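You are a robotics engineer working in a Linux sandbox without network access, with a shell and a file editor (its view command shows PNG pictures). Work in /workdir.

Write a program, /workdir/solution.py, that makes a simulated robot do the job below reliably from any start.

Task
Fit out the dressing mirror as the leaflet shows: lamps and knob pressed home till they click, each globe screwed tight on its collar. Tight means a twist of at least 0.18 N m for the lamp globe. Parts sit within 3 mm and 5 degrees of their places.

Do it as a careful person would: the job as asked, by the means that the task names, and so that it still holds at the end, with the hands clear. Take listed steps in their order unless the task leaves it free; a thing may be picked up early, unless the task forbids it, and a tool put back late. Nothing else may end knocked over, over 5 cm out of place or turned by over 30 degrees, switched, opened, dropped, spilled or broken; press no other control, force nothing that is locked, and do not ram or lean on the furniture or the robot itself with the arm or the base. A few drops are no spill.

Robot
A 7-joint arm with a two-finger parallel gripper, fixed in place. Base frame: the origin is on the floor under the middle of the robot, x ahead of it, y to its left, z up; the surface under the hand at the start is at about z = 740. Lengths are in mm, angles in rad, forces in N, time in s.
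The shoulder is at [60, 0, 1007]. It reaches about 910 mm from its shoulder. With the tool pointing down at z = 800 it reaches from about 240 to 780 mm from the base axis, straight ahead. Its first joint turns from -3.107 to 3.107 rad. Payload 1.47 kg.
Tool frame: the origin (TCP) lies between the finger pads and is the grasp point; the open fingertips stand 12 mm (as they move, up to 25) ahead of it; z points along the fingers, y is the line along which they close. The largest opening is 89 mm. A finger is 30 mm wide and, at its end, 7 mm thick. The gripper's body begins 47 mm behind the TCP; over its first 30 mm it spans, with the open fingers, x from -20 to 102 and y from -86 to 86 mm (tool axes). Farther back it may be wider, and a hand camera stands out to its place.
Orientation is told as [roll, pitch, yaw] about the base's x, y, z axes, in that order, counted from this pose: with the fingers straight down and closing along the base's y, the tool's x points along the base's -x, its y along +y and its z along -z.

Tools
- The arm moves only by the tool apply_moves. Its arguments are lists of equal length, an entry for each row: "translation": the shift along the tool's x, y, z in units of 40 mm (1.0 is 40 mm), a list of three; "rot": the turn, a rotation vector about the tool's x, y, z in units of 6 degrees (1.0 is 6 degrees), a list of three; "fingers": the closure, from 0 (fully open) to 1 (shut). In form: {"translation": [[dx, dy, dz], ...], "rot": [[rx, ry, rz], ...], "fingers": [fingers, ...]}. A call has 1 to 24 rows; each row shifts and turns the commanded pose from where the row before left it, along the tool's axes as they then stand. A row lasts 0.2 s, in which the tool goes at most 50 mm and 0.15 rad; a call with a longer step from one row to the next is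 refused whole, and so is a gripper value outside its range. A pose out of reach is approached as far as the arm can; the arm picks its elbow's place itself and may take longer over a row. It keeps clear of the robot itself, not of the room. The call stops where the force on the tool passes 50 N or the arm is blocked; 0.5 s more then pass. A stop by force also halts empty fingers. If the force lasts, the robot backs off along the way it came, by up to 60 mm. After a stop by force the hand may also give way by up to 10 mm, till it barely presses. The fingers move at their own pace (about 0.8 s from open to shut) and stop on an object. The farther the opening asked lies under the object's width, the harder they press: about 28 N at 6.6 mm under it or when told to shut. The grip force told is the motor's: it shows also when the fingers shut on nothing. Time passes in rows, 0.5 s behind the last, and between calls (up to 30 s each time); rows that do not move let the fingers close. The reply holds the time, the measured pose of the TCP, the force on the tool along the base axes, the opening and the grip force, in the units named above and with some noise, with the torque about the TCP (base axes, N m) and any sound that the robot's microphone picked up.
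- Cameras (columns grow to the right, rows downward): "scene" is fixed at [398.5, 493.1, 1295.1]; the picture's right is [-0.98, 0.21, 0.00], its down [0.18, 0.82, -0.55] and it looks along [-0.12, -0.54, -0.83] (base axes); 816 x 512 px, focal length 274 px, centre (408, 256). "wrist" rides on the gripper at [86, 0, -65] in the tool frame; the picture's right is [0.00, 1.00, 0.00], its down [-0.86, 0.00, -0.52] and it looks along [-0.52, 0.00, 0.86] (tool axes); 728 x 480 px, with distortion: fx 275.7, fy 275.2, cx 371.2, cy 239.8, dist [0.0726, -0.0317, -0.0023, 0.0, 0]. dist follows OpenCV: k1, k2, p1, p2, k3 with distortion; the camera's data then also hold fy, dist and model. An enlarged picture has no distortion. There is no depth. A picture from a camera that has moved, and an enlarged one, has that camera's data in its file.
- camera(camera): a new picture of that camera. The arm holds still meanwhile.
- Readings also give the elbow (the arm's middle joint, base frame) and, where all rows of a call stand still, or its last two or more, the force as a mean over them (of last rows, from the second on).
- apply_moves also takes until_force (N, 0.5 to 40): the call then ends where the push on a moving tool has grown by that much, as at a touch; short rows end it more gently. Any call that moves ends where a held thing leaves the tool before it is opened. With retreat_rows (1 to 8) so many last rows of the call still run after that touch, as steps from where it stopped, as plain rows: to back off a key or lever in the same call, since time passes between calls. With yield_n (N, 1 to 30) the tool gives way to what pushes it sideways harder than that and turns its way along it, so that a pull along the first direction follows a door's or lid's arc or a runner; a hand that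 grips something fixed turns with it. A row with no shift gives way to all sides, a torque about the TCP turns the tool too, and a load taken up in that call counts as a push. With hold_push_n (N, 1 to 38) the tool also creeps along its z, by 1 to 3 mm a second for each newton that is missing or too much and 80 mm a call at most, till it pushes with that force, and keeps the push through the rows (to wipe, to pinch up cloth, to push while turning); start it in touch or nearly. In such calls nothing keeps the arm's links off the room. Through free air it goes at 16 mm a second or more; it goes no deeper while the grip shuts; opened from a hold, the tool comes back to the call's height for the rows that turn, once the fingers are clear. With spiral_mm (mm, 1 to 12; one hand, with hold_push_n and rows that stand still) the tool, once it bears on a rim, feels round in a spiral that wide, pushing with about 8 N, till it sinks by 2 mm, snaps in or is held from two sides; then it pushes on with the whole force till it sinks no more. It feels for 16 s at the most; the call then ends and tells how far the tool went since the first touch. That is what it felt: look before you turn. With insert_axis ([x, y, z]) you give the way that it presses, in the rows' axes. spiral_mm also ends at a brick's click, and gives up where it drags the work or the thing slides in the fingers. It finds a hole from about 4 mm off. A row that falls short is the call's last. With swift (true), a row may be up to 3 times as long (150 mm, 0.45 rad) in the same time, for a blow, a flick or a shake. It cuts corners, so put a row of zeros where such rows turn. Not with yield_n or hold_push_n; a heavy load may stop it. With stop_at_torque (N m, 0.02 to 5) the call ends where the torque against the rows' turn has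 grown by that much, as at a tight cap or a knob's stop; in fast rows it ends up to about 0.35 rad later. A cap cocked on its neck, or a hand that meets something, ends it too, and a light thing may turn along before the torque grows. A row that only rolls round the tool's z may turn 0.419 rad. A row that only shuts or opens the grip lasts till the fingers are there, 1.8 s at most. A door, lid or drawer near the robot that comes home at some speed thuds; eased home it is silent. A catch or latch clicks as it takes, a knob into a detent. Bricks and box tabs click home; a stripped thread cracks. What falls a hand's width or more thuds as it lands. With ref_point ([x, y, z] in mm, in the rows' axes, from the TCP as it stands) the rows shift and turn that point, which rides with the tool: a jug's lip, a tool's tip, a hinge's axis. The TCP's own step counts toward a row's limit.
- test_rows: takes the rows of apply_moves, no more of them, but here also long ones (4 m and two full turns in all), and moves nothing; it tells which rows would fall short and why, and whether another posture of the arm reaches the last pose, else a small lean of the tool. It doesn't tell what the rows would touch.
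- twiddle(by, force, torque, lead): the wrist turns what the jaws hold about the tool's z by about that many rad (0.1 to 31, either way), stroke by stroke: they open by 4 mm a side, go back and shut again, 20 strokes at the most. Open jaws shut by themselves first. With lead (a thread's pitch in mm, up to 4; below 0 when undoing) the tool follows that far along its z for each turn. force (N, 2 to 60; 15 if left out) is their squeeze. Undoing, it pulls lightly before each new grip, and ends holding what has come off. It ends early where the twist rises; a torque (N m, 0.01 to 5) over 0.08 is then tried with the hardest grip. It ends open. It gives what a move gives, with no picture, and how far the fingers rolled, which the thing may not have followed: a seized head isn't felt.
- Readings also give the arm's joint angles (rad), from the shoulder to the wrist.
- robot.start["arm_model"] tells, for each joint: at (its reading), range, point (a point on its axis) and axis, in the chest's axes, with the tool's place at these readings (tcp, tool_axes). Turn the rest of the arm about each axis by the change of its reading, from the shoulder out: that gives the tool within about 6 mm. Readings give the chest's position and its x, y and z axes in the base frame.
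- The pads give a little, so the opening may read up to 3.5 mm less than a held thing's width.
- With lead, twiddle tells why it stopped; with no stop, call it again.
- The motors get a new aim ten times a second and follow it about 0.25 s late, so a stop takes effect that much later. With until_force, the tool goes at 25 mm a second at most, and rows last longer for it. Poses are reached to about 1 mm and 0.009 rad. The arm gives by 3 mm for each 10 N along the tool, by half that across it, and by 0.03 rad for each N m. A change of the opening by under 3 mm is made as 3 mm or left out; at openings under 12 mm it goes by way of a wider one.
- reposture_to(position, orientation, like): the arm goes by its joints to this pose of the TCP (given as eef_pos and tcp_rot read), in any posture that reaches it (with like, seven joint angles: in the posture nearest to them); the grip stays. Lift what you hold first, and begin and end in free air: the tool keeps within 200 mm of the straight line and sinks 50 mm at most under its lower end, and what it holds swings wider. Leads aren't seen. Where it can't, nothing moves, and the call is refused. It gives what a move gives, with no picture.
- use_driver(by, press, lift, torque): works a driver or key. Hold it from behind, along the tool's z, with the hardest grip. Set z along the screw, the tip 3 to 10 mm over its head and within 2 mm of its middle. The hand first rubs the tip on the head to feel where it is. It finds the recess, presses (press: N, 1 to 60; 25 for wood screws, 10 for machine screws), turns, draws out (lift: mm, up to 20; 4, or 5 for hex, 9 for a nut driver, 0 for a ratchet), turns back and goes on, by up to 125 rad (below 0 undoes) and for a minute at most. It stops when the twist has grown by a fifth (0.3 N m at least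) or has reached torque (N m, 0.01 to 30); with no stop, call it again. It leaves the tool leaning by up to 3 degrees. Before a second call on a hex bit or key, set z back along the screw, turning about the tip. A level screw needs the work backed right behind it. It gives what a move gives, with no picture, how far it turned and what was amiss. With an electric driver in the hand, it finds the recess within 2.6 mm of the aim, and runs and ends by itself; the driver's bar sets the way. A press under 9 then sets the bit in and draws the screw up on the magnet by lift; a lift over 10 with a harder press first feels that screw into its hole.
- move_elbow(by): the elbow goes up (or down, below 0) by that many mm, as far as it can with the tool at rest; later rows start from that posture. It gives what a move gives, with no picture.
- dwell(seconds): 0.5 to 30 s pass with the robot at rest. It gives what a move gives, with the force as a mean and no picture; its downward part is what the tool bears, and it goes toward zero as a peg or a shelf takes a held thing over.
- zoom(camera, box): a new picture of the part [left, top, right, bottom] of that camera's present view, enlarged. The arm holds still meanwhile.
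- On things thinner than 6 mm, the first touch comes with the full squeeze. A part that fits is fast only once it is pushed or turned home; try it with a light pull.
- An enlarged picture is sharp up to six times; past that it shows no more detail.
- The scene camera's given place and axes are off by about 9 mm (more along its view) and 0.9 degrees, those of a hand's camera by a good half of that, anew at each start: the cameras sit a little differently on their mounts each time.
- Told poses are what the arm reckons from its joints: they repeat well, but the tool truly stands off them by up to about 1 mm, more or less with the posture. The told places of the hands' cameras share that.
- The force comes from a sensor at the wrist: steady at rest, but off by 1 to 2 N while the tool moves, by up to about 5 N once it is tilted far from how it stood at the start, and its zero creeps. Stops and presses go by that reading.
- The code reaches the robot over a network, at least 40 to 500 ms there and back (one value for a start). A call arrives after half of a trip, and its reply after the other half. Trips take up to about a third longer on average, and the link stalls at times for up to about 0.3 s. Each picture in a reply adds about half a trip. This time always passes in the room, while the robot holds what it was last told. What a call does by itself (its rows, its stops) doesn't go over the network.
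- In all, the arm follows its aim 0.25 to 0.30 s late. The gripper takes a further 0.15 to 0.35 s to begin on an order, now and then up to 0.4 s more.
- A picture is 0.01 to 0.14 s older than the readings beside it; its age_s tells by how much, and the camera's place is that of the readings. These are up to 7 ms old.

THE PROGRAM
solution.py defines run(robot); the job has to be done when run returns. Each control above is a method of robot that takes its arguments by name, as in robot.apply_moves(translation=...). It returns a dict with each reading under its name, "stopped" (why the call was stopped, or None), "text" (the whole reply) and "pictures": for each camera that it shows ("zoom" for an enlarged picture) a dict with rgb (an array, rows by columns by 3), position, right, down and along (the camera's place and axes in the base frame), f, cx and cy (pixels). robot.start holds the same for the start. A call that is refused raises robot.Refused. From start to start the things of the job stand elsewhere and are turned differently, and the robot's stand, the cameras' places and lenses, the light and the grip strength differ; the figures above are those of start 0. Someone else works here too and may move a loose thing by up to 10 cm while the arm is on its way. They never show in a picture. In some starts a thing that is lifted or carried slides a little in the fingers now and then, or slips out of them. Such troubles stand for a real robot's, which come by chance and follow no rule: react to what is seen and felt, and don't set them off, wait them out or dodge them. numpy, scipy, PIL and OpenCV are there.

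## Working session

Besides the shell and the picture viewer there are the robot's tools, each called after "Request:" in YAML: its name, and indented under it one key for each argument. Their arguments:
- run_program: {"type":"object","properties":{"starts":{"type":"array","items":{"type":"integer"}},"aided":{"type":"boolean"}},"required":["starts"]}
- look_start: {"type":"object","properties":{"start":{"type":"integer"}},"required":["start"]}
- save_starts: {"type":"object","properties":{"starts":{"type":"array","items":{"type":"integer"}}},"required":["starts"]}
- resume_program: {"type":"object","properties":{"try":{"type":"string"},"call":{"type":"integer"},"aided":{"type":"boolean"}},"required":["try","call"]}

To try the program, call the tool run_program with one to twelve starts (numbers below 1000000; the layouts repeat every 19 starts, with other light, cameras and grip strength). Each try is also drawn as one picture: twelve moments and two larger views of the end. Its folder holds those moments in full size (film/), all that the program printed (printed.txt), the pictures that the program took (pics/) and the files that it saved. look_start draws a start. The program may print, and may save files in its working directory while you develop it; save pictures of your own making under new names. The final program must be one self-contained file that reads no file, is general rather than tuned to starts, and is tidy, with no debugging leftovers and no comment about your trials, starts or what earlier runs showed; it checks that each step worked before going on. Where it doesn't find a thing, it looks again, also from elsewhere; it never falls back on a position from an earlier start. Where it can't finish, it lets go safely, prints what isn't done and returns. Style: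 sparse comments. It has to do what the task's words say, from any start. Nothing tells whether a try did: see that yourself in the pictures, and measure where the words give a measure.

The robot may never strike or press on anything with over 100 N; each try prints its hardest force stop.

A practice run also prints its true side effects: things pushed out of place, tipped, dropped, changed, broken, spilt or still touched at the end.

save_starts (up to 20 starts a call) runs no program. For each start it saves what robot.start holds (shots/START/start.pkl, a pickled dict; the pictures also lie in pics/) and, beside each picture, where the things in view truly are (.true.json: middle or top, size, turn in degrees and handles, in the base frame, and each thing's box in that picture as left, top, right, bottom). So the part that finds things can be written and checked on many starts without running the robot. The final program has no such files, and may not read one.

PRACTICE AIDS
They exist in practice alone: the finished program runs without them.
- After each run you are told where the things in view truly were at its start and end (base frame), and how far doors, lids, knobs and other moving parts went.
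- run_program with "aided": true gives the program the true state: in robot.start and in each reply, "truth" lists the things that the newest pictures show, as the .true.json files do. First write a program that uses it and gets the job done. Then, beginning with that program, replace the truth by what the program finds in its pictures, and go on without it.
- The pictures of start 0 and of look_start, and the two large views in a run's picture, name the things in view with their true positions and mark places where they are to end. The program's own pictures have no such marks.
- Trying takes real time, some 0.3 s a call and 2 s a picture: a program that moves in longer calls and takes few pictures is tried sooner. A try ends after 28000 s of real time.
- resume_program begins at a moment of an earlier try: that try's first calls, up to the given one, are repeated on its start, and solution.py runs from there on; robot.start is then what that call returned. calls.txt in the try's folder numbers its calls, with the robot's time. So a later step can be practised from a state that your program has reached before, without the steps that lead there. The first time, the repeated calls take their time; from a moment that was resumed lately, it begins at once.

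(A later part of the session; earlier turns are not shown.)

```bash
cd /workdir; cat src/c_view.py src/d_frame.py
```

```text
# ---------------------------------------------------------------- pictures

CAMERA = np.array([86.0, 0.0, -65.0])
CAMERA_AXES = np.array([[0, 1, 0], [-0.8567, 0, -0.5157], [-0.5157, 0, 0.8567]]).T
SIGHT = 13 * DEG


def viewpoint(target, distance, side, lean):
    """Tool pose that shows `target` above the fingers, along a ray that leans toward `side`."""
    R = hand(side, lean + SIGHT)
    return target + distance * leaning(-lean, side) - R @ CAMERA, R


def sample(image, u):
    flat_u = u.reshape(-1, 2).astype(np.float32)
    count = len(flat_u)
    rows = np.vstack([flat_u, np.zeros((-count % 1024 or 1024, 2), np.float32)]).reshape(-1, 1024, 2)
    values = cv2.remap(image, rows, None, cv2.INTER_LINEAR, borderMode=cv2.BORDER_REPLICATE)
    return values.reshape(-1, *image.shape[2:])[:count].reshape(u.shape[:-1] + image.shape[2:])


def blur(image, sigma):
    return cv2.GaussianBlur(image, (0, 0), sigma)


class View:
    """A pinhole picture; `mount` corrects the camera's told place, its axes and the arm's told height."""

    def __init__(self, picture, mount=np.zeros(7)):
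        self.rgb, self.mount = picture["rgb"], mount
        self.size = np.array(self.rgb.shape[1::-1])
        self.place = np.array(picture["position"], float)
        self.axes = turn(rotvec(np.array([picture["right"], picture["down"], picture["along"]], float).T))
        self.f, self.centre = picture["f"], np.array([picture["cx"], picture["cy"]]) - 0.5
        self.log = blur(np.log(self.rgb.astype(np.float32) + 25), 0.7)
        self.blind = np.zeros(self.rgb.shape[:2], np.uint8)
        self.fields = {}

    @property
    def eye(self):
        return self.place + self.axes @ self.mount[:3] - self.mount[6] * UP

    def local(self, points):
        return (points - self.eye) @ (self.axes @ turn(self.mount[3:6] / 200))

    def pixels(self, points):
        X = self.local(points)
        return X[..., :2] / np.maximum(X[..., 2:], 1) * self.f + self.centre

    def scale(self, p):
        return self.f / max(self.local(p)[2], 1)

    def inside(self, u, margin=3):
        return ((u > margin) & (u < self.size - 1 - margin)).all(-1) & (sample(self.blind, u) == 0)

    def field(self, shrink=1):
        """Sharp edges as doubled-angle unit vectors, whatever their contrast."""
        if shrink not in self.fields:
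            image = cv2.resize(self.log, None, fx=1 / shrink, fy=1 / shrink, interpolation=cv2.INTER_AREA)
            gx, gy = cv2.Scharr(image, -1, 1, 0, scale=1 / 32), cv2.Scharr(image, -1, 0, 1, scale=1 / 32)
            xx, yy, xy = (blur((a * b).mean(2), 0.5) for a, b in ((gx, gx), (gy, gy), (gx, gy)))
            sharp = np.maximum((gx * (gx - blur(gx, 2)) + gy * (gy - blur(gy, 2))).mean(2), 0)
            floor = 6 * np.median(sharp) + 0.003 ** 2 + 0.25 * cv2.dilate(sharp, np.ones((5, 5)))
            share = 1.25 * sharp / (sharp + floor) / (xx + yy + 1e-9)
            self.fields[shrink] = np.dstack([xx - yy, 2 * xy]) * share[..., None]
        return self.fields[shrink]

    def ground(self, u, z):
        """Where the rays through pixels meet the height z."""
        u = (np.asarray(u, float) - self.centre) / self.f
        rays = np.concatenate([u, np.ones_like(u[..., :1])], -1) @ (self.axes @ turn(self.mount[3:6] / 200)).T
        return self.eye + rays * (z - self.eye[2]) / np.minimum(rays[..., 2:], -0.05)


class Sheet:
    """A square-celled map of a level plane."""

    def __init__(self, low, high, cell):
        self.low, self.cell = np.array(low[:2], float), cell
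        self.shape = tuple(np.ceil((np.array(high[:2]) - self.low) / cell).astype(int)[::-1])

    def cells(self, points):
        return (points[..., :2] - self.low) / self.cell

    def point(self, cell, z):
        return np.r_[self.low + np.array(cell) * self.cell, z]

    def points(self, z):
        rows, columns = np.indices(self.shape)
        return np.dstack([self.low[0] + columns * self.cell, self.low[1] + rows * self.cell, np.full(self.shape, z)])

    def unfold(self, view, z):
        """The picture laid onto the plane at height z, and where it covers it."""
        u = view.pixels(self.points(z))
        return sample(view.log, u), view.inside(u)


# ---------------------------------------------------------------- the frame

SOCKETS = np.array([[-80, -115], [-80, 115], [80, -115], [80, 115], [0, -115], [0, 115]], float)
SHAFT, SHAFT_TOP = np.array([-94.5, 0.0]), 780.0
SEATED = {"collar": 772.0, "warm": 792.5, "daylight": 792.5, "globe": 801.5, "knob": 778.0}


@dataclass
class Frame:
    """Its own x runs from the knob's side to the far side."""
    centre: np.ndarray
    yaw: float

    def point(self, xy, z):
        xy = np.asarray(xy, float)
        return np.concatenate([xy, np.full(xy.shape[:-1] + (1,), z)], -1) @ turn(self.yaw * UP).T + at_height(self.centre, 0)


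def spot_frame(view):
    """Rough pose of the pink border round the glass, and how clearly it shows."""
    sheet = Sheet((-100, -900), (1100, 900), 5)
    image, seen = sheet.unfold(view, DECK)
    pink = image @ [1, -1.8, 0.8]
    if seen.sum() < 3000:
        return None, 0
    pink = np.where(seen, np.clip((pink - np.median(pink[seen]) - 0.1) * 15, -1, 1), 0).astype(np.float32)
    offsets = Sheet((-220, -220), (221, 221), 5).points(0)
    best = 0, None
    for yaw in np.arange(0, 360, 3) * DEG:
        x, y, _ = np.moveaxis(offsets @ turn(yaw * UP), -1, 0)
        border = (np.abs(x) < 120) & (np.abs(y) < 150) & ~((np.abs(x - 20) < 87) & (np.abs(y) < 77))
        rest = (np.abs(x) < 140) & (np.abs(y) < 170) & ~border
        match = cv2.filter2D(pink, -1, (border / border.sum() - rest / rest.sum()) / 2, borderType=cv2.BORDER_CONSTANT)
        _, top, _, cell = cv2.minMaxLoc(match)
        if top > best[0]:
            best = top, Frame(sheet.point(cell, DECK), wrap(yaw))
    return best[1], best[0]


def sight_sockets(views, frame, shapes, reach):
    """For every socket that shows near its expected place: the view, its number and its pixel."""
    sightings = []
    for view in views:
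        for number, (p, shape) in enumerate(zip(frame.point(SOCKETS, RIM), shapes)):
            for _, p in scan(view, shape, p, UP, reach) if shows(view, p, 20) else []:
                p, _ = fit([view], shape, p, UP, height=1e3, reaches=(1.5, 0.8, 0.5))
                if support([view], shape, p, UP) > 0.3:
                    sightings.append((view, number, view.pixels(p)))
    return sightings


def adjust(frame, sightings, mount=None):
    """Fits the frame, and the camera's mount if one is given, to sightings; also gives their misses in mm."""
    def posed(x):
        if mount is not None:
            mount[:] = x[3:]
        return Frame(at_height(x, DECK), x[2] / 100)

    def misses(x):
        places = posed(x).point(SOCKETS, RIM)
        return np.array([(view.pixels(places[i]) - u) / view.scale(places[i]) for view, i, u in sightings])

    x = np.r_[frame.centre[:2], 100 * frame.yaw, [] if mount is None else mount]
    for scale in (3, 0.5):
        x = least_squares(lambda x: np.r_[misses(x).ravel(), 0.05 * x[3:]], x, loss="cauchy", f_scale=scale).x
    return posed(x), norm(misses(x))
```

```bash
cd /workdir; cat src/e_shape.py src/f_detect.py
```

```text
# ---------------------------------------------------------------- turned shapes


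def circle(r, h, count):
    t = np.arange(count) * math.tau / count
    return np.stack([r * np.cos(t), r * np.sin(t), np.full(count, h)], 1), np.stack([-np.sin(t), np.cos(t), 0 * t], 1)


class Shape:
    """A turned part: a closed (radius, height) profile, and perhaps a clear ball about the origin."""

    def __init__(self, profile, ball=0.0, unseen=()):
        self.profile, self.ball, self.unseen = np.array(profile, float), ball, unseen
        self.size = max(ball, norm(self.profile).max())
        solid = np.zeros((700, 300), np.uint8)
        if len(profile) > 2:
            cv2.fillPoly(solid, [np.round((self.profile + [0, 35]) * 10).astype(np.int32)], 1)
        self.solid = cv2.erode(solid, np.ones((3, 3), np.uint8)) > 0

    def below(self, axis):
        """How far it reaches down from its origin."""
        return max(self.ball, (self.profile @ [norm(axis[:2]), -axis[2]]).max())

    def outline(self, p, axis, eye, pace=2.0):
        """Points and tangents of the edges that show from `eye`."""
        B = basis(axis)
        eye = (eye - p) @ B
        aside, pieces = norm(eye[:2]), []
        for i, ((r, h), (r2, h2)) in enumerate(zip(self.profile, np.roll(self.profile, -1, 0))):
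            if r > 0 and i not in self.unseen:
                pieces.append(circle(r, h, max(12, round(math.tau * r / pace))))
            if r == r2 > 0 and h2 - h > 2.5 and aside > 1.2 * r:
                heights = np.linspace(h + 0.8, h2 - 0.8, max(2, round((h2 - h) / pace)))[:, None]
                for way in (-1, 1):
                    foot = r * flat(heading(eye) + way * math.acos(r / aside))
                    pieces.append((foot + heights * UP, 0 * heights + UP))
        if self.ball:
            share = self.ball / norm(eye)
            ring = circle(self.ball * math.sqrt(1 - share ** 2), self.ball * share, round(math.tau * self.ball / pace))
            pieces.append([x @ basis(unit(eye)).T for x in ring])
        P, T = (np.vstack(x) for x in zip(*pieces))
        ray = P[:, None] + unit(eye - P)[:, None] * np.r_[0.5, 1, 1.5, 2:42:1.5][:, None]
        rows = np.clip(ray[..., 2] * 10 + 350.5, 0, 699).astype(int)
        columns = np.clip(norm(ray[..., :2]) * 10 + 0.5, 0, 299).astype(int)
        shows = ~self.solid[rows, columns].any(1)
        return p + P[shows] @ B.T, T[shows] @ B.T


CAPSULE = Shape([(0, -18.5), (5, -18.5), (6, -17.5), (6, -6.5), (8, -6.5), (8, 1.5), (8, 15.5), (5, 18.5), (0, 18.5)])
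BORE = [(12, -1.2), (10.8, 0), (7.35, 0), (6.35, -1), (6.35, -10)]
SHAPES = {
    "collar": Shape([(13.5, -4), (20, -4), (20, 3.6), (13.5, 4), (12.5, 3), (12.5, -3)], unseen=(0,)),
    "warm": CAPSULE,
    "daylight": CAPSULE,
    "globe": Shape([(13.2, -25.5), (15.5, -25.5), (15.5, -16.5), (12.4, -16.5), (12.4, -24.7)], ball=23.5),
    "knob": Shape([(0, 3), (3.3, 3), (3.3, -9), (13, -9), (13, 7.5), (11.5, 9), (0, 9)], unseen=(1,)),
    "cup": Shape([(6.5, -14), (12, -14), (12, 0), (6.5, 0)], unseen=(0,)),
}
BALL = Shape([(0, 0)], ball=23.5)
SOCKET = Shape([(6.35, -10), (12, -10)] + BORE[:-1], unseen=(0, 1))
LIT_SOCKET = Shape([(0, -10), (12, -10), (12, -1.2), (10.8, 0), (8, 0), (8, 8), (8, 22), (5, 25), (0, 25)], unseen=(1,))
SPINDLE = Shape([(0, -12), (3, -12), (3, -1), (2, 0), (0, 0)], unseen=(1,))


def trace(view, shape, p, axis, pace=2.0):
    """A shape's edges: their points in space, their pixels and their normals in the picture."""
    P, T = shape.outline(p, axis, view.eye, pace)
    u = view.pixels(P)
    return P, u, unit(view.pixels(P + 0.1 * T) - u)[:, ::-1] * [1, -1]


def evenly(n):
    """Doubled-angle normals, weighted so that every edge direction counts alike."""
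    doubled = np.stack([n[:, 0] ** 2 - n[:, 1] ** 2, 2 * n[:, 0] * n[:, 1]], 1)
    weight = 1 / (np.exp(3 * (doubled @ doubled.T - 1)).sum(1) + 1)
    return doubled * weight[:, None] / max(weight.sum(), 1e-9)


def shows(view, p, size=15):
    return view.inside(view.pixels(p), 0.6 * size * view.scale(p))


def support(views, shape, p, axis):
    """How well the pictures bear the shape's edges out, from about 0 to 1."""
    total, count = 0.0, 5
    for view in views:
        _, u, n = trace(view, shape, p, axis)
        shrink = max(1, round(view.scale(p) / 2.2))
        ok = view.inside(u)
        u = (u[ok] + 0.5) / shrink - 0.5 + grid([-0.6, 0, 0.6], [-0.6, 0, 0.6])[:, None]
        total += ok.sum() * (sample(view.field(shrink), u) * evenly(n[ok])).sum((1, 2)).max()
        count += 0.5 * (ok.sum() + len(ok))
    return total / count


def scan(view, shape, p, axis, reach, least=None):
    """Slides the shape over the picture near p: the best (score, place), or all peaks over `least`."""
    _, u, n = trace(view, shape, p, axis, 1.6)
    shrink = max(1, round(view.scale(p) / 1.3))
    u = (u + 0.5) / shrink - 0.5
    span = math.ceil(reach * view.scale(p) / shrink)
    corner = np.floor(u.min(0)).astype(int) - 2
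    size = np.ceil(u.max(0)).astype(int) - corner + 3
    if size.max() > 250:
        return []
    stamp = np.zeros((size[1], size[0], 2), np.float32)
    np.add.at(stamp, tuple(np.round(u - corner).astype(int).T[::-1]), evenly(n))
    shift = np.float32([[1, 0, span - corner[0]], [0, 1, span - corner[1]]])
    window = cv2.warpAffine(view.field(shrink), shift, tuple(map(int, size + 2 * span)), flags=cv2.INTER_NEAREST)
    score = blur(cv2.matchTemplate(window, stamp, cv2.TM_CCORR), 0.7)
    peaks = (score == cv2.dilate(score, np.ones((13, 13)))) & (score >= (score.max() if least is None else least))
    return [(score[i, j], view.ground(view.pixels(p) + (np.array([j, i]) - span) * shrink, p[2]))
            for i, j in np.argwhere(peaks)[:12]]


def edges(view, u, n, reach):
    """The distance along each normal to the likeliest edge, and its weight."""
    steps = np.arange(-math.ceil(2 * reach) - 2, math.ceil(2 * reach) + 3) / 2
    line = u[:, None] + steps[:, None] * n[:, None]
    strip = sum(sample(view.log, line + k * n[:, None, ::-1] * [1, -1]) for k in (-1, 0, 1)) / 3
    slope, steps = norm(strip[:, 2:] - strip[:, :-2]), steps[2:-2]
    before, here, after = slope[:, :-2], slope[:, 1:-1], slope[:, 2:]
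    merit = np.sqrt(here) * (here >= before) * (here > after) * np.exp(-(steps / reach) ** 2)
    best = np.arange(len(u)), merit.argmax(1)
    offset = steps[best[1]] + (before - after)[best] / np.minimum(4 * (before - 2 * here + after)[best], -1e-6)
    weight = np.minimum(here[best] / 0.06, 1) * (merit[best] > 0.1) * view.inside(u)
    return np.where(weight > 0, offset, 0), weight


def fit(views, shape, p, axis, free_tilt=False, height=0.02, reaches=(2.5, 2, 1.2, 0.8, 0.5, 0.4)):
    """Pulls a shape onto the edges in the pictures; `height` is the stiffness that keeps its z."""
    z = p[2]
    for reach in reaches:
        H = np.diag([1e-3, 1e-3, height, *[1.0 if free_tilt else 1e9] * 3])
        g = np.r_[0, 0, height * (z - p[2]), 0, 0, 0]
        for view in views:
            P, u, n = trace(view, shape, p, axis, 1.2)
            scale = view.scale(p)
            offset, weight = edges(view, u, n, max(reach * scale, 1.2))
            shift = np.stack([((view.pixels(P + d) - u) * n).sum(1) for d in np.eye(3) / 10], 1) * 10 / scale
            J = np.hstack([shift, np.cross(P - p, shift)])
            weight = weight * min(scale / 4, 1) ** 2 / (1 + (offset / max(0.5 * reach * scale, 0.7)) ** 2)
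            H += J.T @ (J * weight[:, None])
            g += J.T @ (weight * offset / scale)
        step = np.linalg.solve(H, g)
        step /= max(1, norm(step[:3]) / 3, norm(step[3:]) / 0.2)
        p, axis = p + step[:3], turn(step[3:]) @ axis
    return p, axis


# ---------------------------------------------------------------- loose parts

LAMPS = ("warm", "daylight")


def fan(*rings):
    return [leaning(angle * DEG, i * math.tau / count) for angle, count in rings for i in range(count)]


LAMP_AXES = fan((0, 1), (90, 24), (65, 12), (115, 12))
AXES = {
    "collar": fan((0, 1), (20, 8)),
    "warm": LAMP_AXES,
    "daylight": LAMP_AXES,
    "globe": fan((0, 1), (20, 6), (78, 24), (105, 20), (135, 16), (159, 10), (180, 1)),
    "knob": fan((0, 1), (22, 6), (90, 16), (180, 1)),
    "cup": [UP],
}


@dataclass(eq=False)
class Part:
    kind: str
    p: np.ndarray
    axis: np.ndarray
    score: float = 1.0
    failures: int = 0

    @property
    def shape(self):
        return SHAPES[self.kind]

    @property
    def bottom(self):
        return self.p[2] - self.shape.below(self.axis)

    def spine(self):
        """Points along its middle, and its thickness round them."""
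        if self.kind in LAMPS:
            return self.p + np.linspace(-12, 12, 5)[:, None] * self.axis, 8
        return self.p[None], {"collar": 20, "globe": 22, "knob": 13, "cup": 12}[self.kind]

    def overlaps(self, other):
        (a, ra), (b, rb) = self.spine(), other.spine()
        if {self.kind, other.kind} & {"cup"} and any(x.kind in LAMPS and tilt(x.axis) < 0.5 for x in (self, other)):
            return False
        return norm(a[:, None] - b).min() < max(ra, rb) + 0.25 * min(ra, rb)


def warmth(log):
    return log[..., 0] - log[..., 2]


def tint(view, p, axis):
    """How much warmer a lamp's head looks than its white band."""
    side = unit(np.cross(axis, view.eye - p))
    front = np.cross(side, axis)
    ring = np.array([front * math.cos(a) + side * math.sin(a) for a in np.linspace(-0.9, 0.9, 7)]) * 8
    head, band = (np.median(warmth(sample(view.log, view.pixels(p + ring + np.array(heights)[:, None, None] * axis))))
                  for heights in ((5, 9, 13, 17), (-4, -2.5, -1)))
    return head - band


def likeness(views, kind, p, axis):
    score = support(views, SHAPES[kind], p, axis)
    if kind in LAMPS:
        share = np.median([tint(view, p, axis) for view in views]) / (0.7 if kind == "warm" else -0.25)
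        score *= np.clip(share, 0.3 + 0.5 * (tilt(axis) < 0.3), 1)
    return score


def settle(views, kind, p, reach, axes=None):
    """The best fitting part of that kind near p, or None."""
    shape = SHAPES[kind]
    views = sorted((v for v in views if shows(v, p, shape.size)), key=lambda v: norm(v.eye - p) / v.f)[:4]
    if not views:
        return None
    guesses = [(score, q, axis) for axis in axes or AXES[kind] for score, q in scan(views[0], shape, p, axis, reach)]
    best = None
    for _, q, axis in sorted(guesses, key=lambda guess: -guess[0])[:4 if kind in LAMPS else 2]:
        q, axis = fit(views[:1], shape, q, axis, kind != "cup", 0.3, (2.5, 1.5, 1))
        if len(views) > 1:
            ray = (views[0].eye - q) / (views[0].eye - q)[2]
            q = max((q + rise * ray for rise in np.arange(-12, 19, 2)), key=lambda q: support(views, shape, q, axis))
        q, axis = fit(views, shape, q, axis, kind != "cup", reaches=(1.5, 1, 0.7, 0.5, 0.4))
        part = Part(kind, q, axis, likeness(views, kind, q, axis))
        if best is None or part.score > best.score:
            best = part
    return best


def hints(view, white, allowed):
    """Places in one picture that are worth a closer fit: (strength, kind, place, reach)."""
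    found = []
    for u in grid(np.arange(60, view.size[0], 121), np.arange(60, view.size[1], 120)):
        for kind, shape, z, reach in (("collar", SHAPES["collar"], 750, 8), ("globe", SHAPES["globe"], 771, 8),
                                      ("globe", BALL, 765, 8), ("knob", SHAPES["knob"], 755, 8),
                                      ("cup", SHAPES["cup"], 762, 4)):
            p = view.ground(u, z)
            if any(allowed(view.ground(u + 50 * corner, z)) for corner in CORNERS):
                found += [(score, kind, q, reach) for score, q in scan(view, shape, p, UP, 64 / view.scale(p), 0.2)]
    shade = warmth(view.log - white)
    for kind, mask in (("warm", shade > 1.05), ("daylight", shade < -0.25)):
        depth = cv2.distanceTransform((mask & (view.blind == 0)).astype(np.uint8), cv2.DIST_L2, 5)
        for row, column in np.argwhere((depth == cv2.dilate(depth, np.ones((15, 15)))) & (depth > 2.5)):
            p = view.ground([column, row], 756)
            if 2.5 < depth[row, column] / view.scale(p) < 11:
                found.append((0.3 + view.log[row, column].max() / 50, kind, p, 16))
    return found


def find_parts(views, white, allowed):
    """All loose parts that the pictures show where `allowed` holds, likeliest first."""
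    tried, parts = [], []
    for _, kind, p, reach in sorted((h for view in views for h in hints(view, white, allowed)), key=lambda h: -h[0]):
        if not allowed(p) or any(k == kind and norm(q - p) < 7 for k, q in tried):
            continue
        if any(x.score > 0.5 and norm(x.spine()[0] - p).min() < 0.8 * x.spine()[1] for x in parts):
            continue
        tried.append((kind, p))
        part = settle(views, kind, p, reach)
        if part and part.score > 0.2 and TABLE - 5 < part.bottom < RIM:
            parts.append(part)
    kept = []
    for part in sorted(parts, key=lambda x: -x.score):
        if not any(part.overlaps(other) for other in kept):
            kept.append(part)
    return kept
```

```bash
cd /workdir; cat src/g_world.py dev/x.py; cat t0.py t1.py t2.py
```

```text
# ---------------------------------------------------------------- the table


def disc(r):
    return cv2.getStructuringElement(cv2.MORPH_ELLIPSE, (2 * round(r) + 1,) * 2)


def opened(mask, r):
    return cv2.morphologyEx(mask.astype(np.uint8), cv2.MORPH_OPEN, disc(r)) > 0


def patches(mask, least):
    """Outer contours of at least so many cells, largest first."""
    contours = cv2.findContours(mask.astype(np.uint8), cv2.RETR_EXTERNAL, cv2.CHAIN_APPROX_NONE)[0]
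    return sorted((c for c in contours if cv2.contourArea(c) > least), key=cv2.contourArea, reverse=True)


def filled(shape, corners):
    return cv2.fillPoly(np.zeros(shape, np.uint8), [np.round(corners * 8).astype(np.int32)], 1, shift=3) > 0


def rectangle(points):
    """Corners of the rectangle that most of a contour follows."""
    def gaps(x):
        return (np.abs((points - x[:2]) @ turn(x[4] * UP)[:2, :2]) - x[2:4]).max(1)

    fits = []
    for angle in np.arange(0, 90, 15) * DEG:
        low, high = np.percentile(points @ turn(angle * UP)[:2, :2], [8, 92], axis=0)
        guess = np.r_[turn(angle * UP)[:2, :2] @ (low + high) / 2, (high - low) / 2, angle]
        fits.append(least_squares(gaps, guess, loss="cauchy", x_scale=[1, 1, 1, 1, 0.01]))
    x = min(fits, key=lambda result: result.cost).x
    return x[:2] + (CORNERS * x[2:4]) @ turn(x[4] * UP)[:2, :2].T


CORNERS = np.array([[-1, -1], [1, -1], [1, 1], [-1, 1]])
MAP = Sheet((-400, -900), (1000, 900), 2)


def skin(shape, p, axis):
    """Points all over a shape's surface."""
    corners = list(shape.profile) + [shape.ball * flat(a)[:2] for a in np.linspace(-1.57, 1.57, 12) if shape.ball]
    rings = [circle(r, h, 1 + round(8 * r))[0] for a, b in zip(corners, corners[1:])
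             for r, h in np.linspace(a, b, 2 + int(1.3 * norm(b - a)))]
    return p + np.vstack(rings) @ basis(axis).T


class World:
    def __init__(self, frame):
        self.frame = frame
        self.white = np.zeros(3)
        self.parts = []
        self.fitted = [[] for _ in SOCKETS]
        self.boards = []
        self.top = np.zeros(MAP.shape, bool)
        self.tall = np.zeros(MAP.shape, np.float32)

    def outline(self, margin=0):
        return self.frame.point(CORNERS * [120 + margin, 150 + margin], DECK)

    def chart(self, views):
        """Maps the bare table, the boards on it and whatever else stands there."""
        rims = [sample(view.log, view.pixels(p + circle(9, 0, 20)[0]))
                for view in views for p in self.frame.point(SOCKETS, RIM) if shows(view, p)]
        if rims and not any(self.fitted):
            rims = np.vstack(rims)
            self.white = np.median(rims - rims[:, 1:2], axis=0)
        bare, lit, wood, seen = (np.zeros(MAP.shape, np.float32) for _ in range(4))
        for view in views:
            image, covered = MAP.unfold(view, TABLE)
            image = blur(image, 1) - self.white
            grey_green = covered & (np.abs(warmth(image) + 0.11) < 0.12) & (image @ [-1, 2, -1] > 0.025)
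            bare += grey_green
            lit += grey_green & (image[..., 1] > np.percentile(view.log[..., 1], 85) - 0.45)
            image, covered = MAP.unfold(view, BOARD)
            wood += covered & (warmth(image - self.white) > 0.3)
            seen += covered
        frame = filled(MAP.shape, MAP.cells(self.outline(6)))
        bare, lit = (opened(x & ~frame, 3) for x in (bare > 0, lit > 0.3 * seen))
        whole = patches(cv2.dilate((lit | frame).astype(np.uint8), disc(6)), 0)[0]
        self.top = cv2.erode(filled(MAP.shape, cv2.convexHull(whole)[:, 0]).astype(np.uint8), disc(6)) > 0
        wood = opened((wood > 0.4 * seen) & self.top & ~frame, 2)
        self.boards, known = [], bare | frame
        for contour in patches(wood, 3000):
            if wood[filled(MAP.shape, contour[:, 0])].mean() > 0.6 and radius(MAP.point(contour[:, 0].mean(0), 0)) < 800:
                corners = rectangle(contour[:, 0].astype(float))
                self.boards.append(MAP.low + corners * MAP.cell)
                known |= filled(MAP.shape, corners)
        outward = MAP.points(0) - at_height(SHOULDER, 0)
        distance = norm(outward)
        behind = (distance > 680) & (unit(outward) @ flat(bearing(self.frame.centre)) > 0.8)
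        self.tall[:] = 0
        for contour in patches(opened((self.top | behind) & (seen > 0) & ~known, 8), 2200):
            rim = contour[:, 0]
            rim = np.vstack([rim, rim + 100 * unit(outward[rim[:, 1], rim[:, 0], :2])]).astype(np.int32)
            patch = filled(MAP.shape, cv2.convexHull(rim)[:, 0]) & ~known
            self.tall[patch] = TABLE + np.minimum(25 + 2.2 * (distance[patch] - distance[patch].min()), 260)
        self.top &= seen > 0

    def may_hold(self, p):
        cell = MAP.cells(p + circle(22, 0, 8)[0])
        return sample(self.top.view(np.uint8), cell).any() and not (sample(self.tall, cell) > 0).all()

    def on_frame(self, p):
        return (np.abs((p - self.frame.centre) @ turn(self.frame.yaw * UP))[:2] < [120, 150]).all()

    def relief(self, sheet, skip=None):
        """The height of everything known, cell by cell."""
        heights = np.maximum(sample(self.tall, MAP.cells(sheet.points(0))), TABLE)
        for corners, z in [(board, BOARD) for board in self.boards] + [(self.outline(), DECK + 1)]:
            heights = np.maximum(heights, np.float32(z) * filled(sheet.shape, sheet.cells(corners)))
        things = [(part.shape, part.p, part.axis) for part in self.parts if part is not skip]
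        things.append((SPINDLE, self.frame.point(SHAFT, SHAFT_TOP), UP))
        for xy, kinds in zip(SOCKETS, self.fitted):
            things.append((SOCKET, self.frame.point(xy, RIM), UP))
            things += [(SHAPES[kind], self.frame.point(xy, SEATED[kind]), UP) for kind in kinds]
        for shape, p, axis in things:
            if (sheet.cells(p) > -30).all() and (sheet.cells(p) < np.array(sheet.shape[::-1]) + 30).all():
                points = skin(shape, p, axis)
                cells = np.clip(np.round(sheet.cells(points)).astype(int), 0, np.array(sheet.shape[::-1]) - 1)
                np.maximum.at(heights, (cells[:, 1], cells[:, 0]), points[:, 2])
        return heights


import pickle, time
LOG = []
def snap(arm, target, zoom, tag):
    x = (arm.R.T @ (target - arm.p) - CAMERA) @ CAMERA_AXES
    size = np.array([728, 480]) / zoom
    corner = np.clip(x[:2] / x[2] * 275.5 + [371, 240] - size / 2, 0, [728, 480] - size)
    d = arm.robot.zoom(camera='wrist', box=[int(c) for c in np.r_[corner, corner + size]])
    LOG.append(dict(d['pictures']['zoom'], tag=tag, tp=arm.p, tR=arm.R, q=arm.q, truth=d.get('truth')))
def run(robot):
    arm = Arm(robot); t0 = time.time()
    frame, _ = spot_frame(View(robot.start['pictures']['scene']))
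    c = frame.centre; az = bearing(c)
    try:
        for side, lean, dist in ((0, 0, 300), (-1.5, 0, 300), (1.5, 0, 300), (0, 0.6, 270)):
            arm.fly(*viewpoint(c, dist, az + side, lean)); snap(arm, c, 1.6, 'cal')
        s = min(frame.point(SOCKETS, RIM), key=lambda p: abs(radius(p) - 580))
        for side, lean in ((0, 0.6), (-1.5, -0.3), (0, -0.3), (1.5, -0.3)):
            arm.fly(*viewpoint(s, 170, bearing(s) + side, lean)); snap(arm, s, 3, 'close')
        for r, lean, dist, angles in ((440, 0, 330, (60, 30, 0, -30, -60)), (700, 18, 345, (-55, -33, -11, 11, 33, 55))):
            for a in angles:
                p = at_height(SHOULDER + r * flat(az + a * DEG), TABLE)
                arm.fly(*viewpoint(p, dist, az + a * DEG, lean * DEG)); snap(arm, p, 1.6, 'survey')
    finally:
        pickle.dump(LOG, open('views.pkl', 'wb'))
import pickle,json,glob,time,sys,os
np_mods='a_base b_arm c_view d_frame e_shape f_detect g_world h_plan i_job'.split()
exec(''.join(open(f'src/{n}.py').read() for n in np_mods if os.path.exists(f'src/{n}.py')))
np.set_printoptions(precision=2, suppress=True, linewidth=170)
def save(n, ims, cols=2, size=(728, 480)):
    ims = [cv2.resize(i['rgb'] if isinstance(i, dict) else i, size, interpolation=cv2.INTER_AREA) for i in ims]
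    while len(ims) % cols: ims.append(ims[0]*0)
    cv2.imwrite(n, np.vstack([np.hstack(ims[i:i+cols]) for i in range(0, len(ims), cols)])[:, :, ::-1])
RUNS={0:'018',2:'018',5:'019',9:'019',12:'019',13:'019',16:'019',4:'019'}
def data(s): return pickle.load(open(f'runs/{RUNS[s]}_start{s}/views.pkl','rb'))
def start(s): return pickle.load(open(f'shots/{s}/start.pkl','rb'))
def overlay(v, items, k=1, im=None):
    im = cv2.resize(v.rgb, None, fx=k, fy=k, interpolation=cv2.INTER_CUBIC) if im is None else im
    for sh,p,ax,*lab in items:
        for x,y in (v.pixels(sh.outline(p,ax,v.eye,0.7)[0])+.5)*k-.5:
            if 0<=x<im.shape[1]-1 and 0<=y<im.shape[0]-1: im[int(round(y)),int(round(x))]=(0,255,0)
        if lab:
            u=v.pixels(p)*k; cv2.putText(im,lab[0],(int(u[0])-20,int(u[1])),0,0.45,(255,0,0),1)
    return im
def crop(v, sh, p, ax, size=200, lab=''):
    k=size/(2.6*sh.size*v.scale(p)); im=overlay(v,[(sh,p,ax)],k); u=(v.pixels(p)+.5)*k
    im=cv2.getRectSubPix(im,(size,size),(float(u[0]),float(u[1]))); cv2.putText(im,lab,(2,12),0,0.45,(255,0,0),1); return im
def truth(L):
    T={}
    for v in L:
        for t in v['truth']: T[(t['name'],tuple(t['centre']))]=t
    return list(T.values())
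def calib(s, verbose=False, use=None):
    L=data(s); mount=np.zeros(7); V=[View(v,mount) for v in L]
    fr,q=spot_frame(V[0]); use=use or (range(5) if s in (5,12) else range(len(V)))
    for reach in (20,6):
        S=sight_sockets([V[i] for i in use],fr,[SOCKET]*6,reach); fr,m=adjust(fr,S,mount)
    if verbose: print(s,round(q,2),fr.centre,round(fr.yaw/DEG-90,1),[(t['centre'],t['yaw']) for t in L[0]['truth'] if 'frame' in t['name']],mount,len(m),np.percentile(m,[50,90,100]))
    return L,V,fr,mount
exec(open('t0.py').read())
from multiprocessing import Pool
cv2.setNumThreads(1)
def one(s):
    L,V,fr,mount=calib(s); t=time.time()
    W=World(fr); W.chart(V[:4]+V[8:]); white=warmth(W.white)
    P=find_parts(V[:4]+V[8:],W.white,lambda p:W.may_hold(p) and not W.on_frame(p)); T=truth(L[8:]); out=f'== {s} white {white:.2f} time {time.time()-t:.1f}\n'; ims=[]
    for k in SHAPES:
        out+=k+': '
        for x in [x for x in P if x.kind==k][:10]:
            if 1:
                d=[(norm(x.p-t['centre']),t) for t in T if k in t['name']]; d=min(d,key=lambda a:a[0]) if d else (99,None)
                out+='%.2f'%x.score+('(%.1f,%d/%d) '%(d[0],tilt(x.axis)/DEG,d[1]['tilt']) if d[0]<9 else ' ')
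        out+='\n'
    for t in T:
        if 'frame' not in t['name'] and not any(x.kind in t['name'] and norm(x.p-t['centre'])<9 for x in P): out+='MISSED %s %s %s\n'%(t['name'],t['centre'],t['tilt'])
    pickle.dump([(x.kind,x.p,x.axis,x.score) for x in P],open(f'my/parts{s}.pkl','wb'))
    return out
with Pool(2) as p:
    for o in p.imap(one,[int(a) for a in sys.argv[1:]] or list(RUNS)): print(o,end='')
exec(open('t0.py').read())
ims=[]
for s in RUNS:
    L,V,fr,mount=calib(s); t=time.time(); W=World(fr); W.chart(V[:4]+V[8:]); print(s,time.time()-t,W.white,[norm(np.diff(b[:3],axis=0)) for b in W.boards])
    acc=np.zeros(MAP.shape+(3,),np.float32); n=np.zeros(MAP.shape)+1e-6
    for v in V[:4]+V[8:]:
        im,c=MAP.unfold(v,744); acc+=im*c[...,None]; n+=c
    im=np.clip(np.exp(acc/n[...,None])-25,0,255).astype(np.uint8)
    cv2.drawContours(im,patches(W.top,0),-1,(0,255,0),1); cv2.drawContours(im,patches(W.tall>0,0),-1,(255,0,0),2)
    for b in W.boards+[W.outline()]: cv2.polylines(im,[np.round(MAP.cells(b)).astype(np.int32)],True,(0,0,255),1)
    ims.append(im[150:,100:][::-1])
save('my/o.png',ims,4,(400,500))
```

View /workdir/start0/pics/000_scene.png

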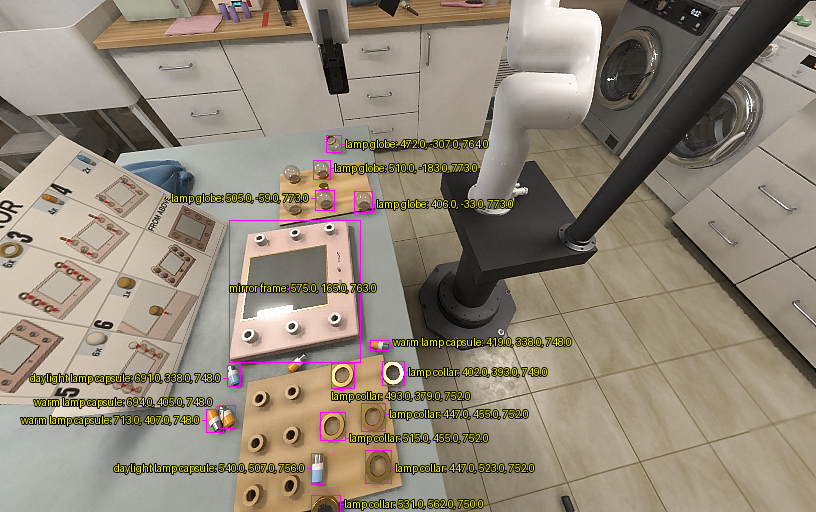

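```bash
cd /workdir; time OMP_NUM_THREADS=1 python3 t2.py; cat t3.py t4.py; ls runs; cat shots/0/pics/*scene*.true.json | head -80
```

```text
0 1.4250471591949463 [ 0.04  0.   -0.04] [array([249.12, 198.43]), array([245.76, 198.68])]
2 1.3736162185668945 [-0.01  0.   -0.05] [array([248.62, 202.17]), array([247.58, 197.44])]
5 1.3761577606201172 [ 0.02  0.   -0.03] [array([247.7 , 202.14]), array([198.35, 245.86])]
9 1.3682518005371094 [ 0.02  0.   -0.02] [array([248.99, 202.34]), array([246.25, 198.27])]
12 1.4137022495269775 [ 0.04  0.   -0.04] [array([248.12, 201.79]), array([245.83, 197.01])]
13 1.562744140625 [ 0.01  0.   -0.01] [array([249.1, 201.4]), array([248.21, 197.33])]
16 0.49521970748901367 [ 0.03  0.   -0.04] [array([245.93,  58.68])]
4 1.4458835124969482 [ 0.05  0.   -0.04] [array([252.24, 201.62]), array([248.2 , 199.21])]
exec(''.join(open(f'dev/{n}.py').read() for n in 'kin arm0 vis0 vis1'.split()))
View.mount=np.load('my/mount0.npy')[:6]
L=lambda n: load(f'runs/004_start0/pics/{n:03d}_zoom')
def shapefit(make,x0,views,p,axis,tilt,zw):
    x=np.array(x0,float)
    p,axis=fit(make(x),views,p,axis,tilt,zw,(6,4,3,2,1.2,.7))
    for rr in (1,0.7,0.5,0.4,0.3):
        sh=make(x); E=[]
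        for v in views:
            C=v.pose()[0]; P,T,I=sh.contour(p,axis,C,80); k=v.f[0]/((p-C)@v.pose()[1][:,2])
            q,n,w=edges(v,P,T,rr*k); X=(P-p)@basis(axis); E.append((v,X,I,q,n,np.minimum(w/0.05,1)/k))
        def f(y):
            s2=make(x+y[6:]); out=[]; B=turn(y[3:6]/20*tilt)@basis(axis)
            for v,X,I,q,n,w in E:
                X=X.copy(); j=I%100; m=I!=99; j=np.where(m,j,0)
                X[m,:2]*=(s2.pr[j,0]/np.maximum(sh.pr[j,0],1e-6))[m,None]; X[I<99,2]=s2.pr[j,1][I<99]
                if sh.ball: X[~m]=(X[~m]-[0,0,sh.ball[1]])*s2.ball[0]/sh.ball[0]+[0,0,s2.ball[1]]
                out.append(((v.px(p+y[:3]+X@B.T)-q)*n).sum(1)*w)
            return np.concatenate(out+[y*0.02,[y[2]*zw]])
        r=least_squares(f,np.zeros(6+len(x)),loss='cauchy',f_scale=rr/3); p=p+r.x[:3]; axis=turn(r.x[3:6]/20*tilt)@axis; x=x+r.x[6:]
    print(p,axis,x.round(2)); return [over(make(x),v,p,axis) for v in views]
O=[]
O+=shapefit(lambda x:Shape([(0,-x[4]),(x[0],-x[4]),(x[0],-x[1]),(x[0]-x[1],0),(x[2]+x[3],0),(x[2],-x[3]),(x[2],-12),(0,-12)],skip=(6,)),[12,1,6.3,1,20],[L(13)],[496,280,786],UP,False,50)
O+=shapefit(lambda x:Shape([(0,0),(x[0],0),(x[0],x[2]-x[1]),(x[0]-x[1],x[2]),(0,x[2])]),[3,1,12],[L(10)],[485,165,766],UP,False,50)
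O+=shapefit(lambda x:Shape([(x[2],-8+x[3]),(x[2]+x[3],-8),(x[0],-8),(x[0],-x[1]),(x[0]-x[1],0),(x[2]+x[3],0),(x[2],-x[3])]),[20,.8,12.5,1],[L(19)],[515,455,756],UP,False,50)
O+=shapefit(lambda x:Shape([(0,-x[0]),(x[1]-x[2],-x[0]),(x[1],x[2]-x[0]),(x[1],0),(x[3],0),(x[3],x[4]),(x[3],x[5]),(x[6],37-x[0]),(0,37-x[0])]),[12,6,1,8,8,22,5],[L(16)],[419-6,338+2,748],[0.93,-0.36,0],True,50)
O+=shapefit(lambda x:Shape([(0,0),(x[0],0),(x[0],x[3]),(x[0],x[2]-x[1]),(x[0]-x[1],x[2]),(0,x[2])]),[12,1.5,18,12],[L(29)],[509,-120,748],UP,False,50)
G=lambda x:Shape([(x[2],x[3]-x[4]),(x[2]+x[3],-x[4]),(x[0],-x[4]),(x[0],x[1]-x[4]),(x[2],x[1]-x[4])],(x[5],0))
O+=shapefit(G,[15.5,9,12.5,1,26,23.5],[L(32),L(34),L(36)],[472,-307,764],[-0.2,-0.3,-0.93],True,0)
O+=shapefit(G,[15.5,9,12.5,1,26,23.5],[L(27)],[505,-59,774],UP,False,50)
save('my/o.png',O,3,(520,520))
exec(''.join(open(f'dev/{n}.py').read() for n in 'kin arm0 ik'.split()))
k=Kin(pickle.load(open('shots/0/start.pkl','rb')))
th=math.radians(25)
Q,c=postures(np.array([502.4,462.5,888.4]),hand(math.radians(135),-th)); qa=Q[0]; print(qa,c[0])
for side in range(-90,180,30):
    R=hand(math.radians(side),math.pi/2-th); p=np.array([495.5,279.5,786+70])-R@[-6,0,27]
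    Q,c=postures(p,R); 
    if len(Q):
        P=np.array([k.fk(qa+(Q[0]-qa)*t)[0] for t in np.linspace(0,1,21)]); print(side,Q[0],c[0].round(2),P[:,2].min(),p, k.fk(Q[0])[2][4])
002_start1
003_start0
004_start0
005_start0
006_start0
007_start0
008_start0
009_start0
010_start0
011_start0
012_start0
013_start0
014_start0
015_start0
016_start0
017_start0
018_start0
018_start2
018_start5
018_start9
019_start12
019_start13
019_start16
019_start4
019_start5
019_start9
{"time_s": 0.0, "things": [{"name": "mirror frame", "centre": [575.0, 165.0, 763.0], "size": [300.0, 240.0, 46.0], "yaw": -90.0, "tilt": 0, "foot_top_z": [740.0, 786.0], "box": [229, 220, 360, 362]}, {"name": "lamp collar", "centre": [531.0, 562.0, 750.0], "size": [40.0, 38.0, 8.0], "yaw": 56.0, "tilt": 18, "foot_top_z": [738.0, 762.0], "box": [311, 495, 340, 512]}, {"name": "lamp collar", "centre": [515.0, 455.0, 752.0], "size": [40.0, 38.0, 8.0], "yaw": -90.0, "tilt": 0, "foot_top_z": [748.0, 756.0], "box": [320, 412, 345, 440]}, {"name": "lamp collar", "centre": [493.0, 379.0, 752.0], "size": [40.0, 38.0, 8.0], "yaw": -168.0, "tilt": 0, "foot_top_z": [748.0, 756.0], "box": [331, 363, 354, 388]}, {"name": "lamp collar", "centre": [447.0, 523.0, 752.0], "size": [40.0, 38.0, 8.0], "yaw": -90.0, "tilt": 0, "foot_top_z": [748.0, 756.0], "box": [365, 450, 391, 483]}, {"name": "lamp collar", "centre": [447.0, 455.0, 752.0], "size": [40.0, 38.0, 8.0], "yaw": -90.0, "tilt": 0, "foot_top_z": [748.0, 756.0], "box": [361, 403, 385, 431]}, {"name": "lamp collar", "centre": [402.0, 393.0, 749.0], "size": [40.0, 38.0, 8.0], "yaw": -53.0, "tilt": 15, "foot_top_z": [738.0, 760.0], "box": [382, 361, 404, 385]}, {"name": "warm lamp capsule", "centre": [713.0, 407.0, 748.0], "size": [16.0, 16.0, 37.0], "yaw": 31.0, "tilt": 90, "foot_top_z":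 [737.0, 759.0], "box": [206, 409, 223, 432]}, {"name": "lamp globe", "centre": [406.0, -33.0, 773.0], "size": [48.0, 48.0, 49.0], "yaw": 178.0, "tilt": 0, "foot_top_z": [748.0, 797.0], "box": [354, 191, 372, 212]}, {"name": "daylight lamp capsule", "centre": [691.0, 338.0, 748.0], "size": [16.0, 16.0, 37.0], "yaw": -69.0, "tilt": 90, "foot_top_z": [740.0, 756.0], "box": [227, 365, 240, 386]}, {"name": "lamp globe", "centre": [472.0, -307.0, 764.0], "size": [48.0, 48.0, 49.0], "yaw": 75.0, "tilt": 159, "foot_top_z": [731.0, 797.0], "box": [326, 135, 341, 152]}, {"name": "warm lamp capsule", "centre": [694.0, 405.0, 748.0], "size": [16.0, 16.0, 37.0], "yaw": -148.0, "tilt": 90, "foot_top_z": [738.0, 757.0], "box": [219, 405, 235, 428]}, {"name": "lamp globe", "centre": [505.0, -59.0, 773.0], "size": [48.0, 48.0, 49.0], "yaw": -88.0, "tilt": 0, "foot_top_z": [748.0, 797.0], "box": [315, 190, 334, 210]}, {"name": "warm lamp capsule", "centre": [419.0, 338.0, 748.0], "size": [16.0, 16.0, 37.0], "yaw": 69.0, "tilt": 90, "foot_top_z": [738.0, 757.0], "box": [370, 340, 389, 350]}, {"name": "lamp globe", "centre": [510.0, -183.0, 773.0], "size": [48.0, 48.0, 49.0], "yaw": -88.0, "tilt": 0, "foot_top_z": [748.0, 797.0], "box": [313, 160, 330, 179]}, {"name": "daylight lamp capsule", "centre": [540.0, 507.0, 756.0], "size": [16.0, 16.0, 37.0], "yaw": 172.0, "tilt": 90, "foot_top_z": [746.0, 765.0], "box": [311, 453, 323, 484]}]}
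real	0m25.965s
user	0m26.739s
sys	0m0.807s
```

View /workdir/my/o.png

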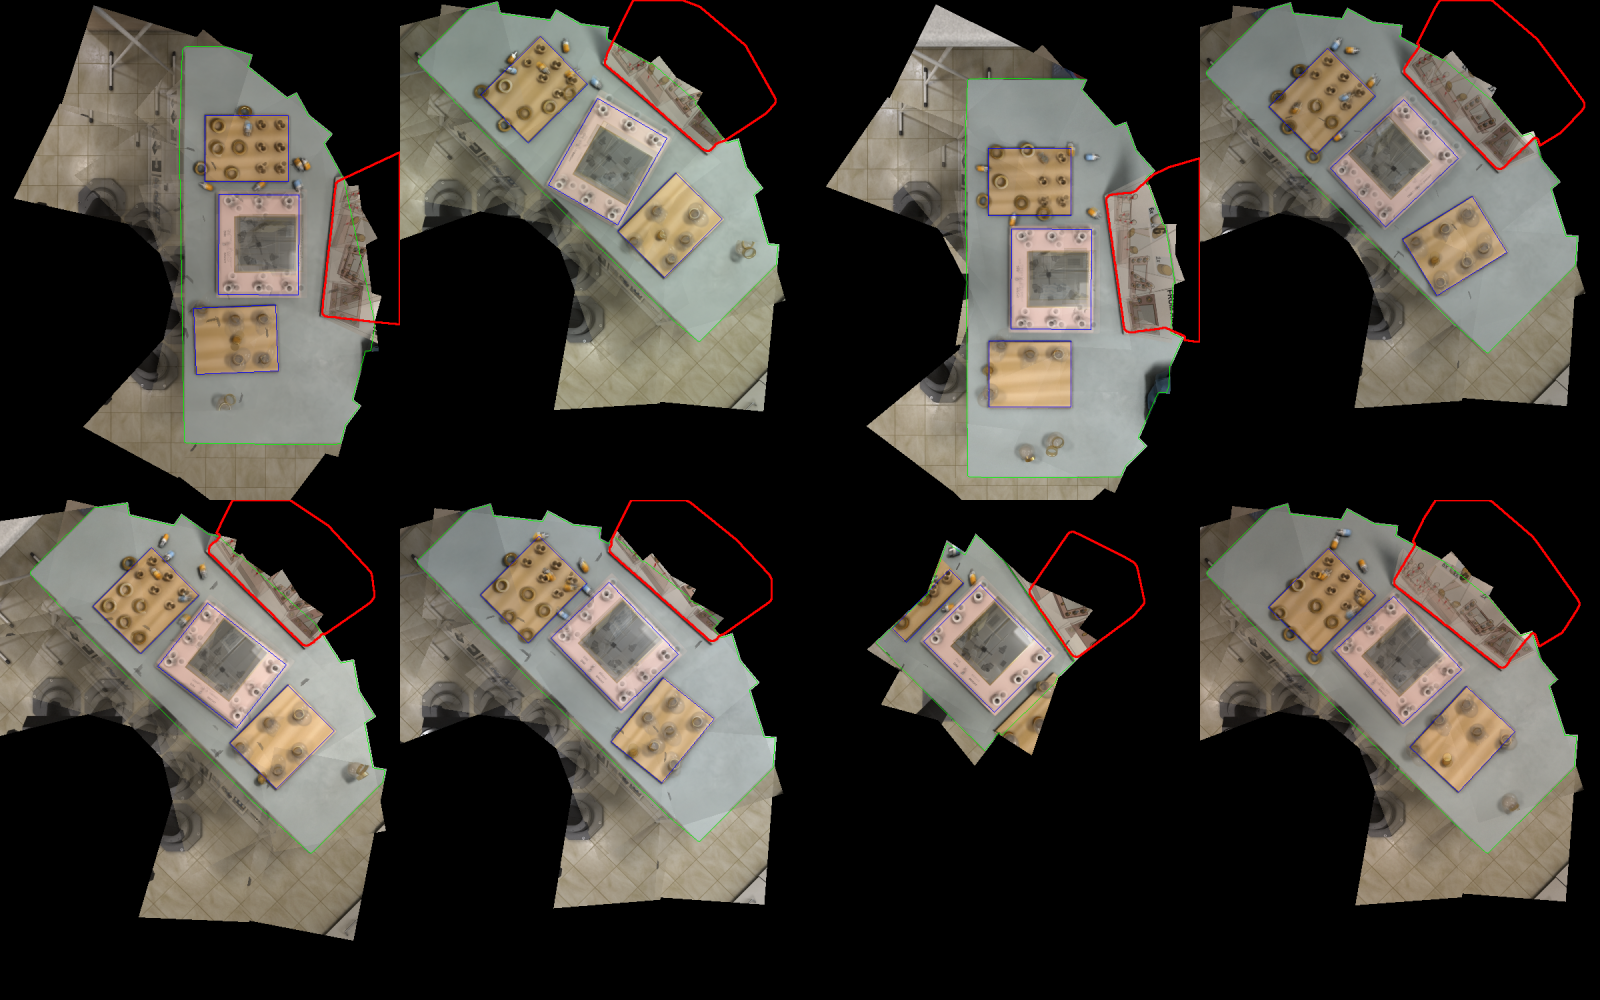

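```bash
cd /workdir; time OMP_NUM_THREADS=1 python3 t1.py 0 2 4 5 9 12 13
```

```text
== 0 white 0.08 time 42.8
collar: 0.67(1.2,0/0) 0.67(1.2,14/15) 0.65(1.5,0/0) 0.65(2.9,17/18) 0.63(0.9,3/0) 0.62(1.5,0/0) 
warm: 0.47(0.7,90/90) 0.44(1.9,90/90) 0.35 0.30(3.8,92/90) 
daylight: 0.50(1.3,90/90) 0.32(2.6,90/90) 
globe: 0.70(1.7,158/159) 0.54 0.53(1.4,0/0) 0.50(1.4,0/0) 0.48 0.39(0.4,1/0) 0.30 0.30 0.22 0.21 
knob: 0.66 0.37 0.28 0.22 0.20 
cup: 0.74 0.69 0.68 0.67 0.67 0.65 
== 2 white 0.03 time 48.5
collar: 0.69(0.4,13/14) 0.66(0.8,16/16) 0.66(1.1,2/0) 0.66(0.9,0/0) 0.59(0.8,6/0) 0.56(0.9,0/0) 0.47 
warm: 0.55(0.9,90/90) 0.42(0.7,90/90) 0.42(0.8,90/90) 0.41 
daylight: 0.43(0.2,90/90) 0.37(0.9,89/90) 
globe: 0.69 0.69(8.4,1/0) 0.60(0.6,0/0) 0.50(1.2,1/0) 0.29 0.24 
knob: 0.58 0.21 
cup: 0.74 0.73 0.72 0.68 0.68 0.65 0.37 0.25 
MISSED lamp globe [568.0, 267.0, 773.0] 0
== 4 white 0.10 time 39.1
collar: 0.66(0.3,13/14) 0.64(0.9,14/14) 0.62(1.5,0/0) 0.61(0.6,0/0) 0.61(0.8,1/0) 0.60(0.9,1/0) 
warm: 0.55(0.7,90/90) 0.49(0.8,90/90) 0.46 0.45(0.9,90/90) 
daylight: 0.45(0.4,89/90) 0.44(1.2,89/90) 
globe: 0.57 0.51(1.4,0/0) 0.48(0.7,0/0) 0.47 0.43(1.2,0/0) 0.39(0.6,76/78) 0.23 
knob: 0.70 0.48 0.46 
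cup: 0.71 0.69 0.68 0.68 0.67 0.64 0.25 
== 5 white 0.05 time 40.3
collar: 0.66(0.9,1/0) 0.66(1.1,1/0) 0.63(1.1,1/0) 0.63(1.3,14/14) 0.61(0.8,0/0) 0.60(0.9,1/0) 
warm: 0.50(0.8,91/90) 0.47(0.6,101/102) 0.44(0.8,90/90) 0.42 
daylight: 0.52(1.5,1/0) 0.46(0.7,89/90) 
globe: 0.60 0.58 0.47(1.1,1/0) 0.46(1.2,77/77) 0.40(0.9,0/0) 0.39(1.0,1/0) 
knob: 0.63 0.37 0.36 0.32 0.31 0.31 0.30 0.30 0.29 0.25 
cup: 0.72 0.69 0.69 0.67 0.67 
== 9 white 0.04 time 48.3
collar: 0.67(1.1,0/0) 0.66(0.8,16/16) 0.66(0.6,13/14) 0.64(0.7,18/21) 0.63(1.1,24/24) 0.61(1.0,1/0) 
warm: 0.48(1.6,90/90) 0.46(1.2,90/90) 0.46 0.43(1.1,89/90) 
daylight: 0.47(1.0,90/90) 0.40(0.9,89/90) 
globe: 0.64(2.9,0/0) 0.58 0.55(0.5,1/0) 0.48 0.45(1.5,0/0) 0.44(3.6,1/0) 0.31 0.23 
knob: 0.69 0.55 0.47 0.36 0.25 0.24 0.23 0.21 0.21 0.21 
cup: 0.74 0.72 0.70 0.69 0.69 0.69 
== 12 white 0.08 time 37.4
collar: 0.68(0.7,0/0) 0.66(1.5,1/0) 0.66(0.9,13/14) 0.64(1.1,1/0) 0.64(1.1,0/0) 0.64(0.8,0/0) 
warm: 0.51(6.3,91/90) 0.45 0.45(0.6,90/90) 
daylight: 0.47(0.5,102/103) 0.46(0.7,89/90) 
globe: 0.57 0.50(0.3,0/0) 0.45(1.2,0/0) 0.44(1.3,1/0) 0.40(1.2,0/0) 0.31 0.23 
knob: 0.59 0.35 0.28 0.23 0.22 0.22 
cup: 0.72 0.71 0.68 0.67 0.66 0.64 
MISSED warm lamp capsule [350.0, 541.0, 748.0] 90
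== 13 white 0.02 time 32.8
collar: 0.68(0.9,14/16) 0.65(1.7,9/0) 0.65(1.4,1/0) 0.64(1.2,0/0) 0.64(1.4,0/0) 0.55(0.8,5/0) 
warm: 0.52(1.5,90/90) 0.51(1.7,90/90) 0.46 
daylight: 0.41(1.0,89/90) 
globe: 0.67 0.61(1.9,1/0) 0.56(1.3,1/0) 0.56 0.54(0.8,0/0) 0.46(1.3,0/0) 0.23 
knob: 0.67 0.37 0.36 0.25 0.22 0.22 
cup: 0.72 0.70 0.67 0.66 0.66 0.64 0.23 
MISSED warm lamp capsule [247.0, 671.0, 756.0] 90
MISSED daylight lamp capsule [290.0, 555.0, 751.0] 101
real	2m44.351s
user	4m56.380s
sys	0m1.421s
```

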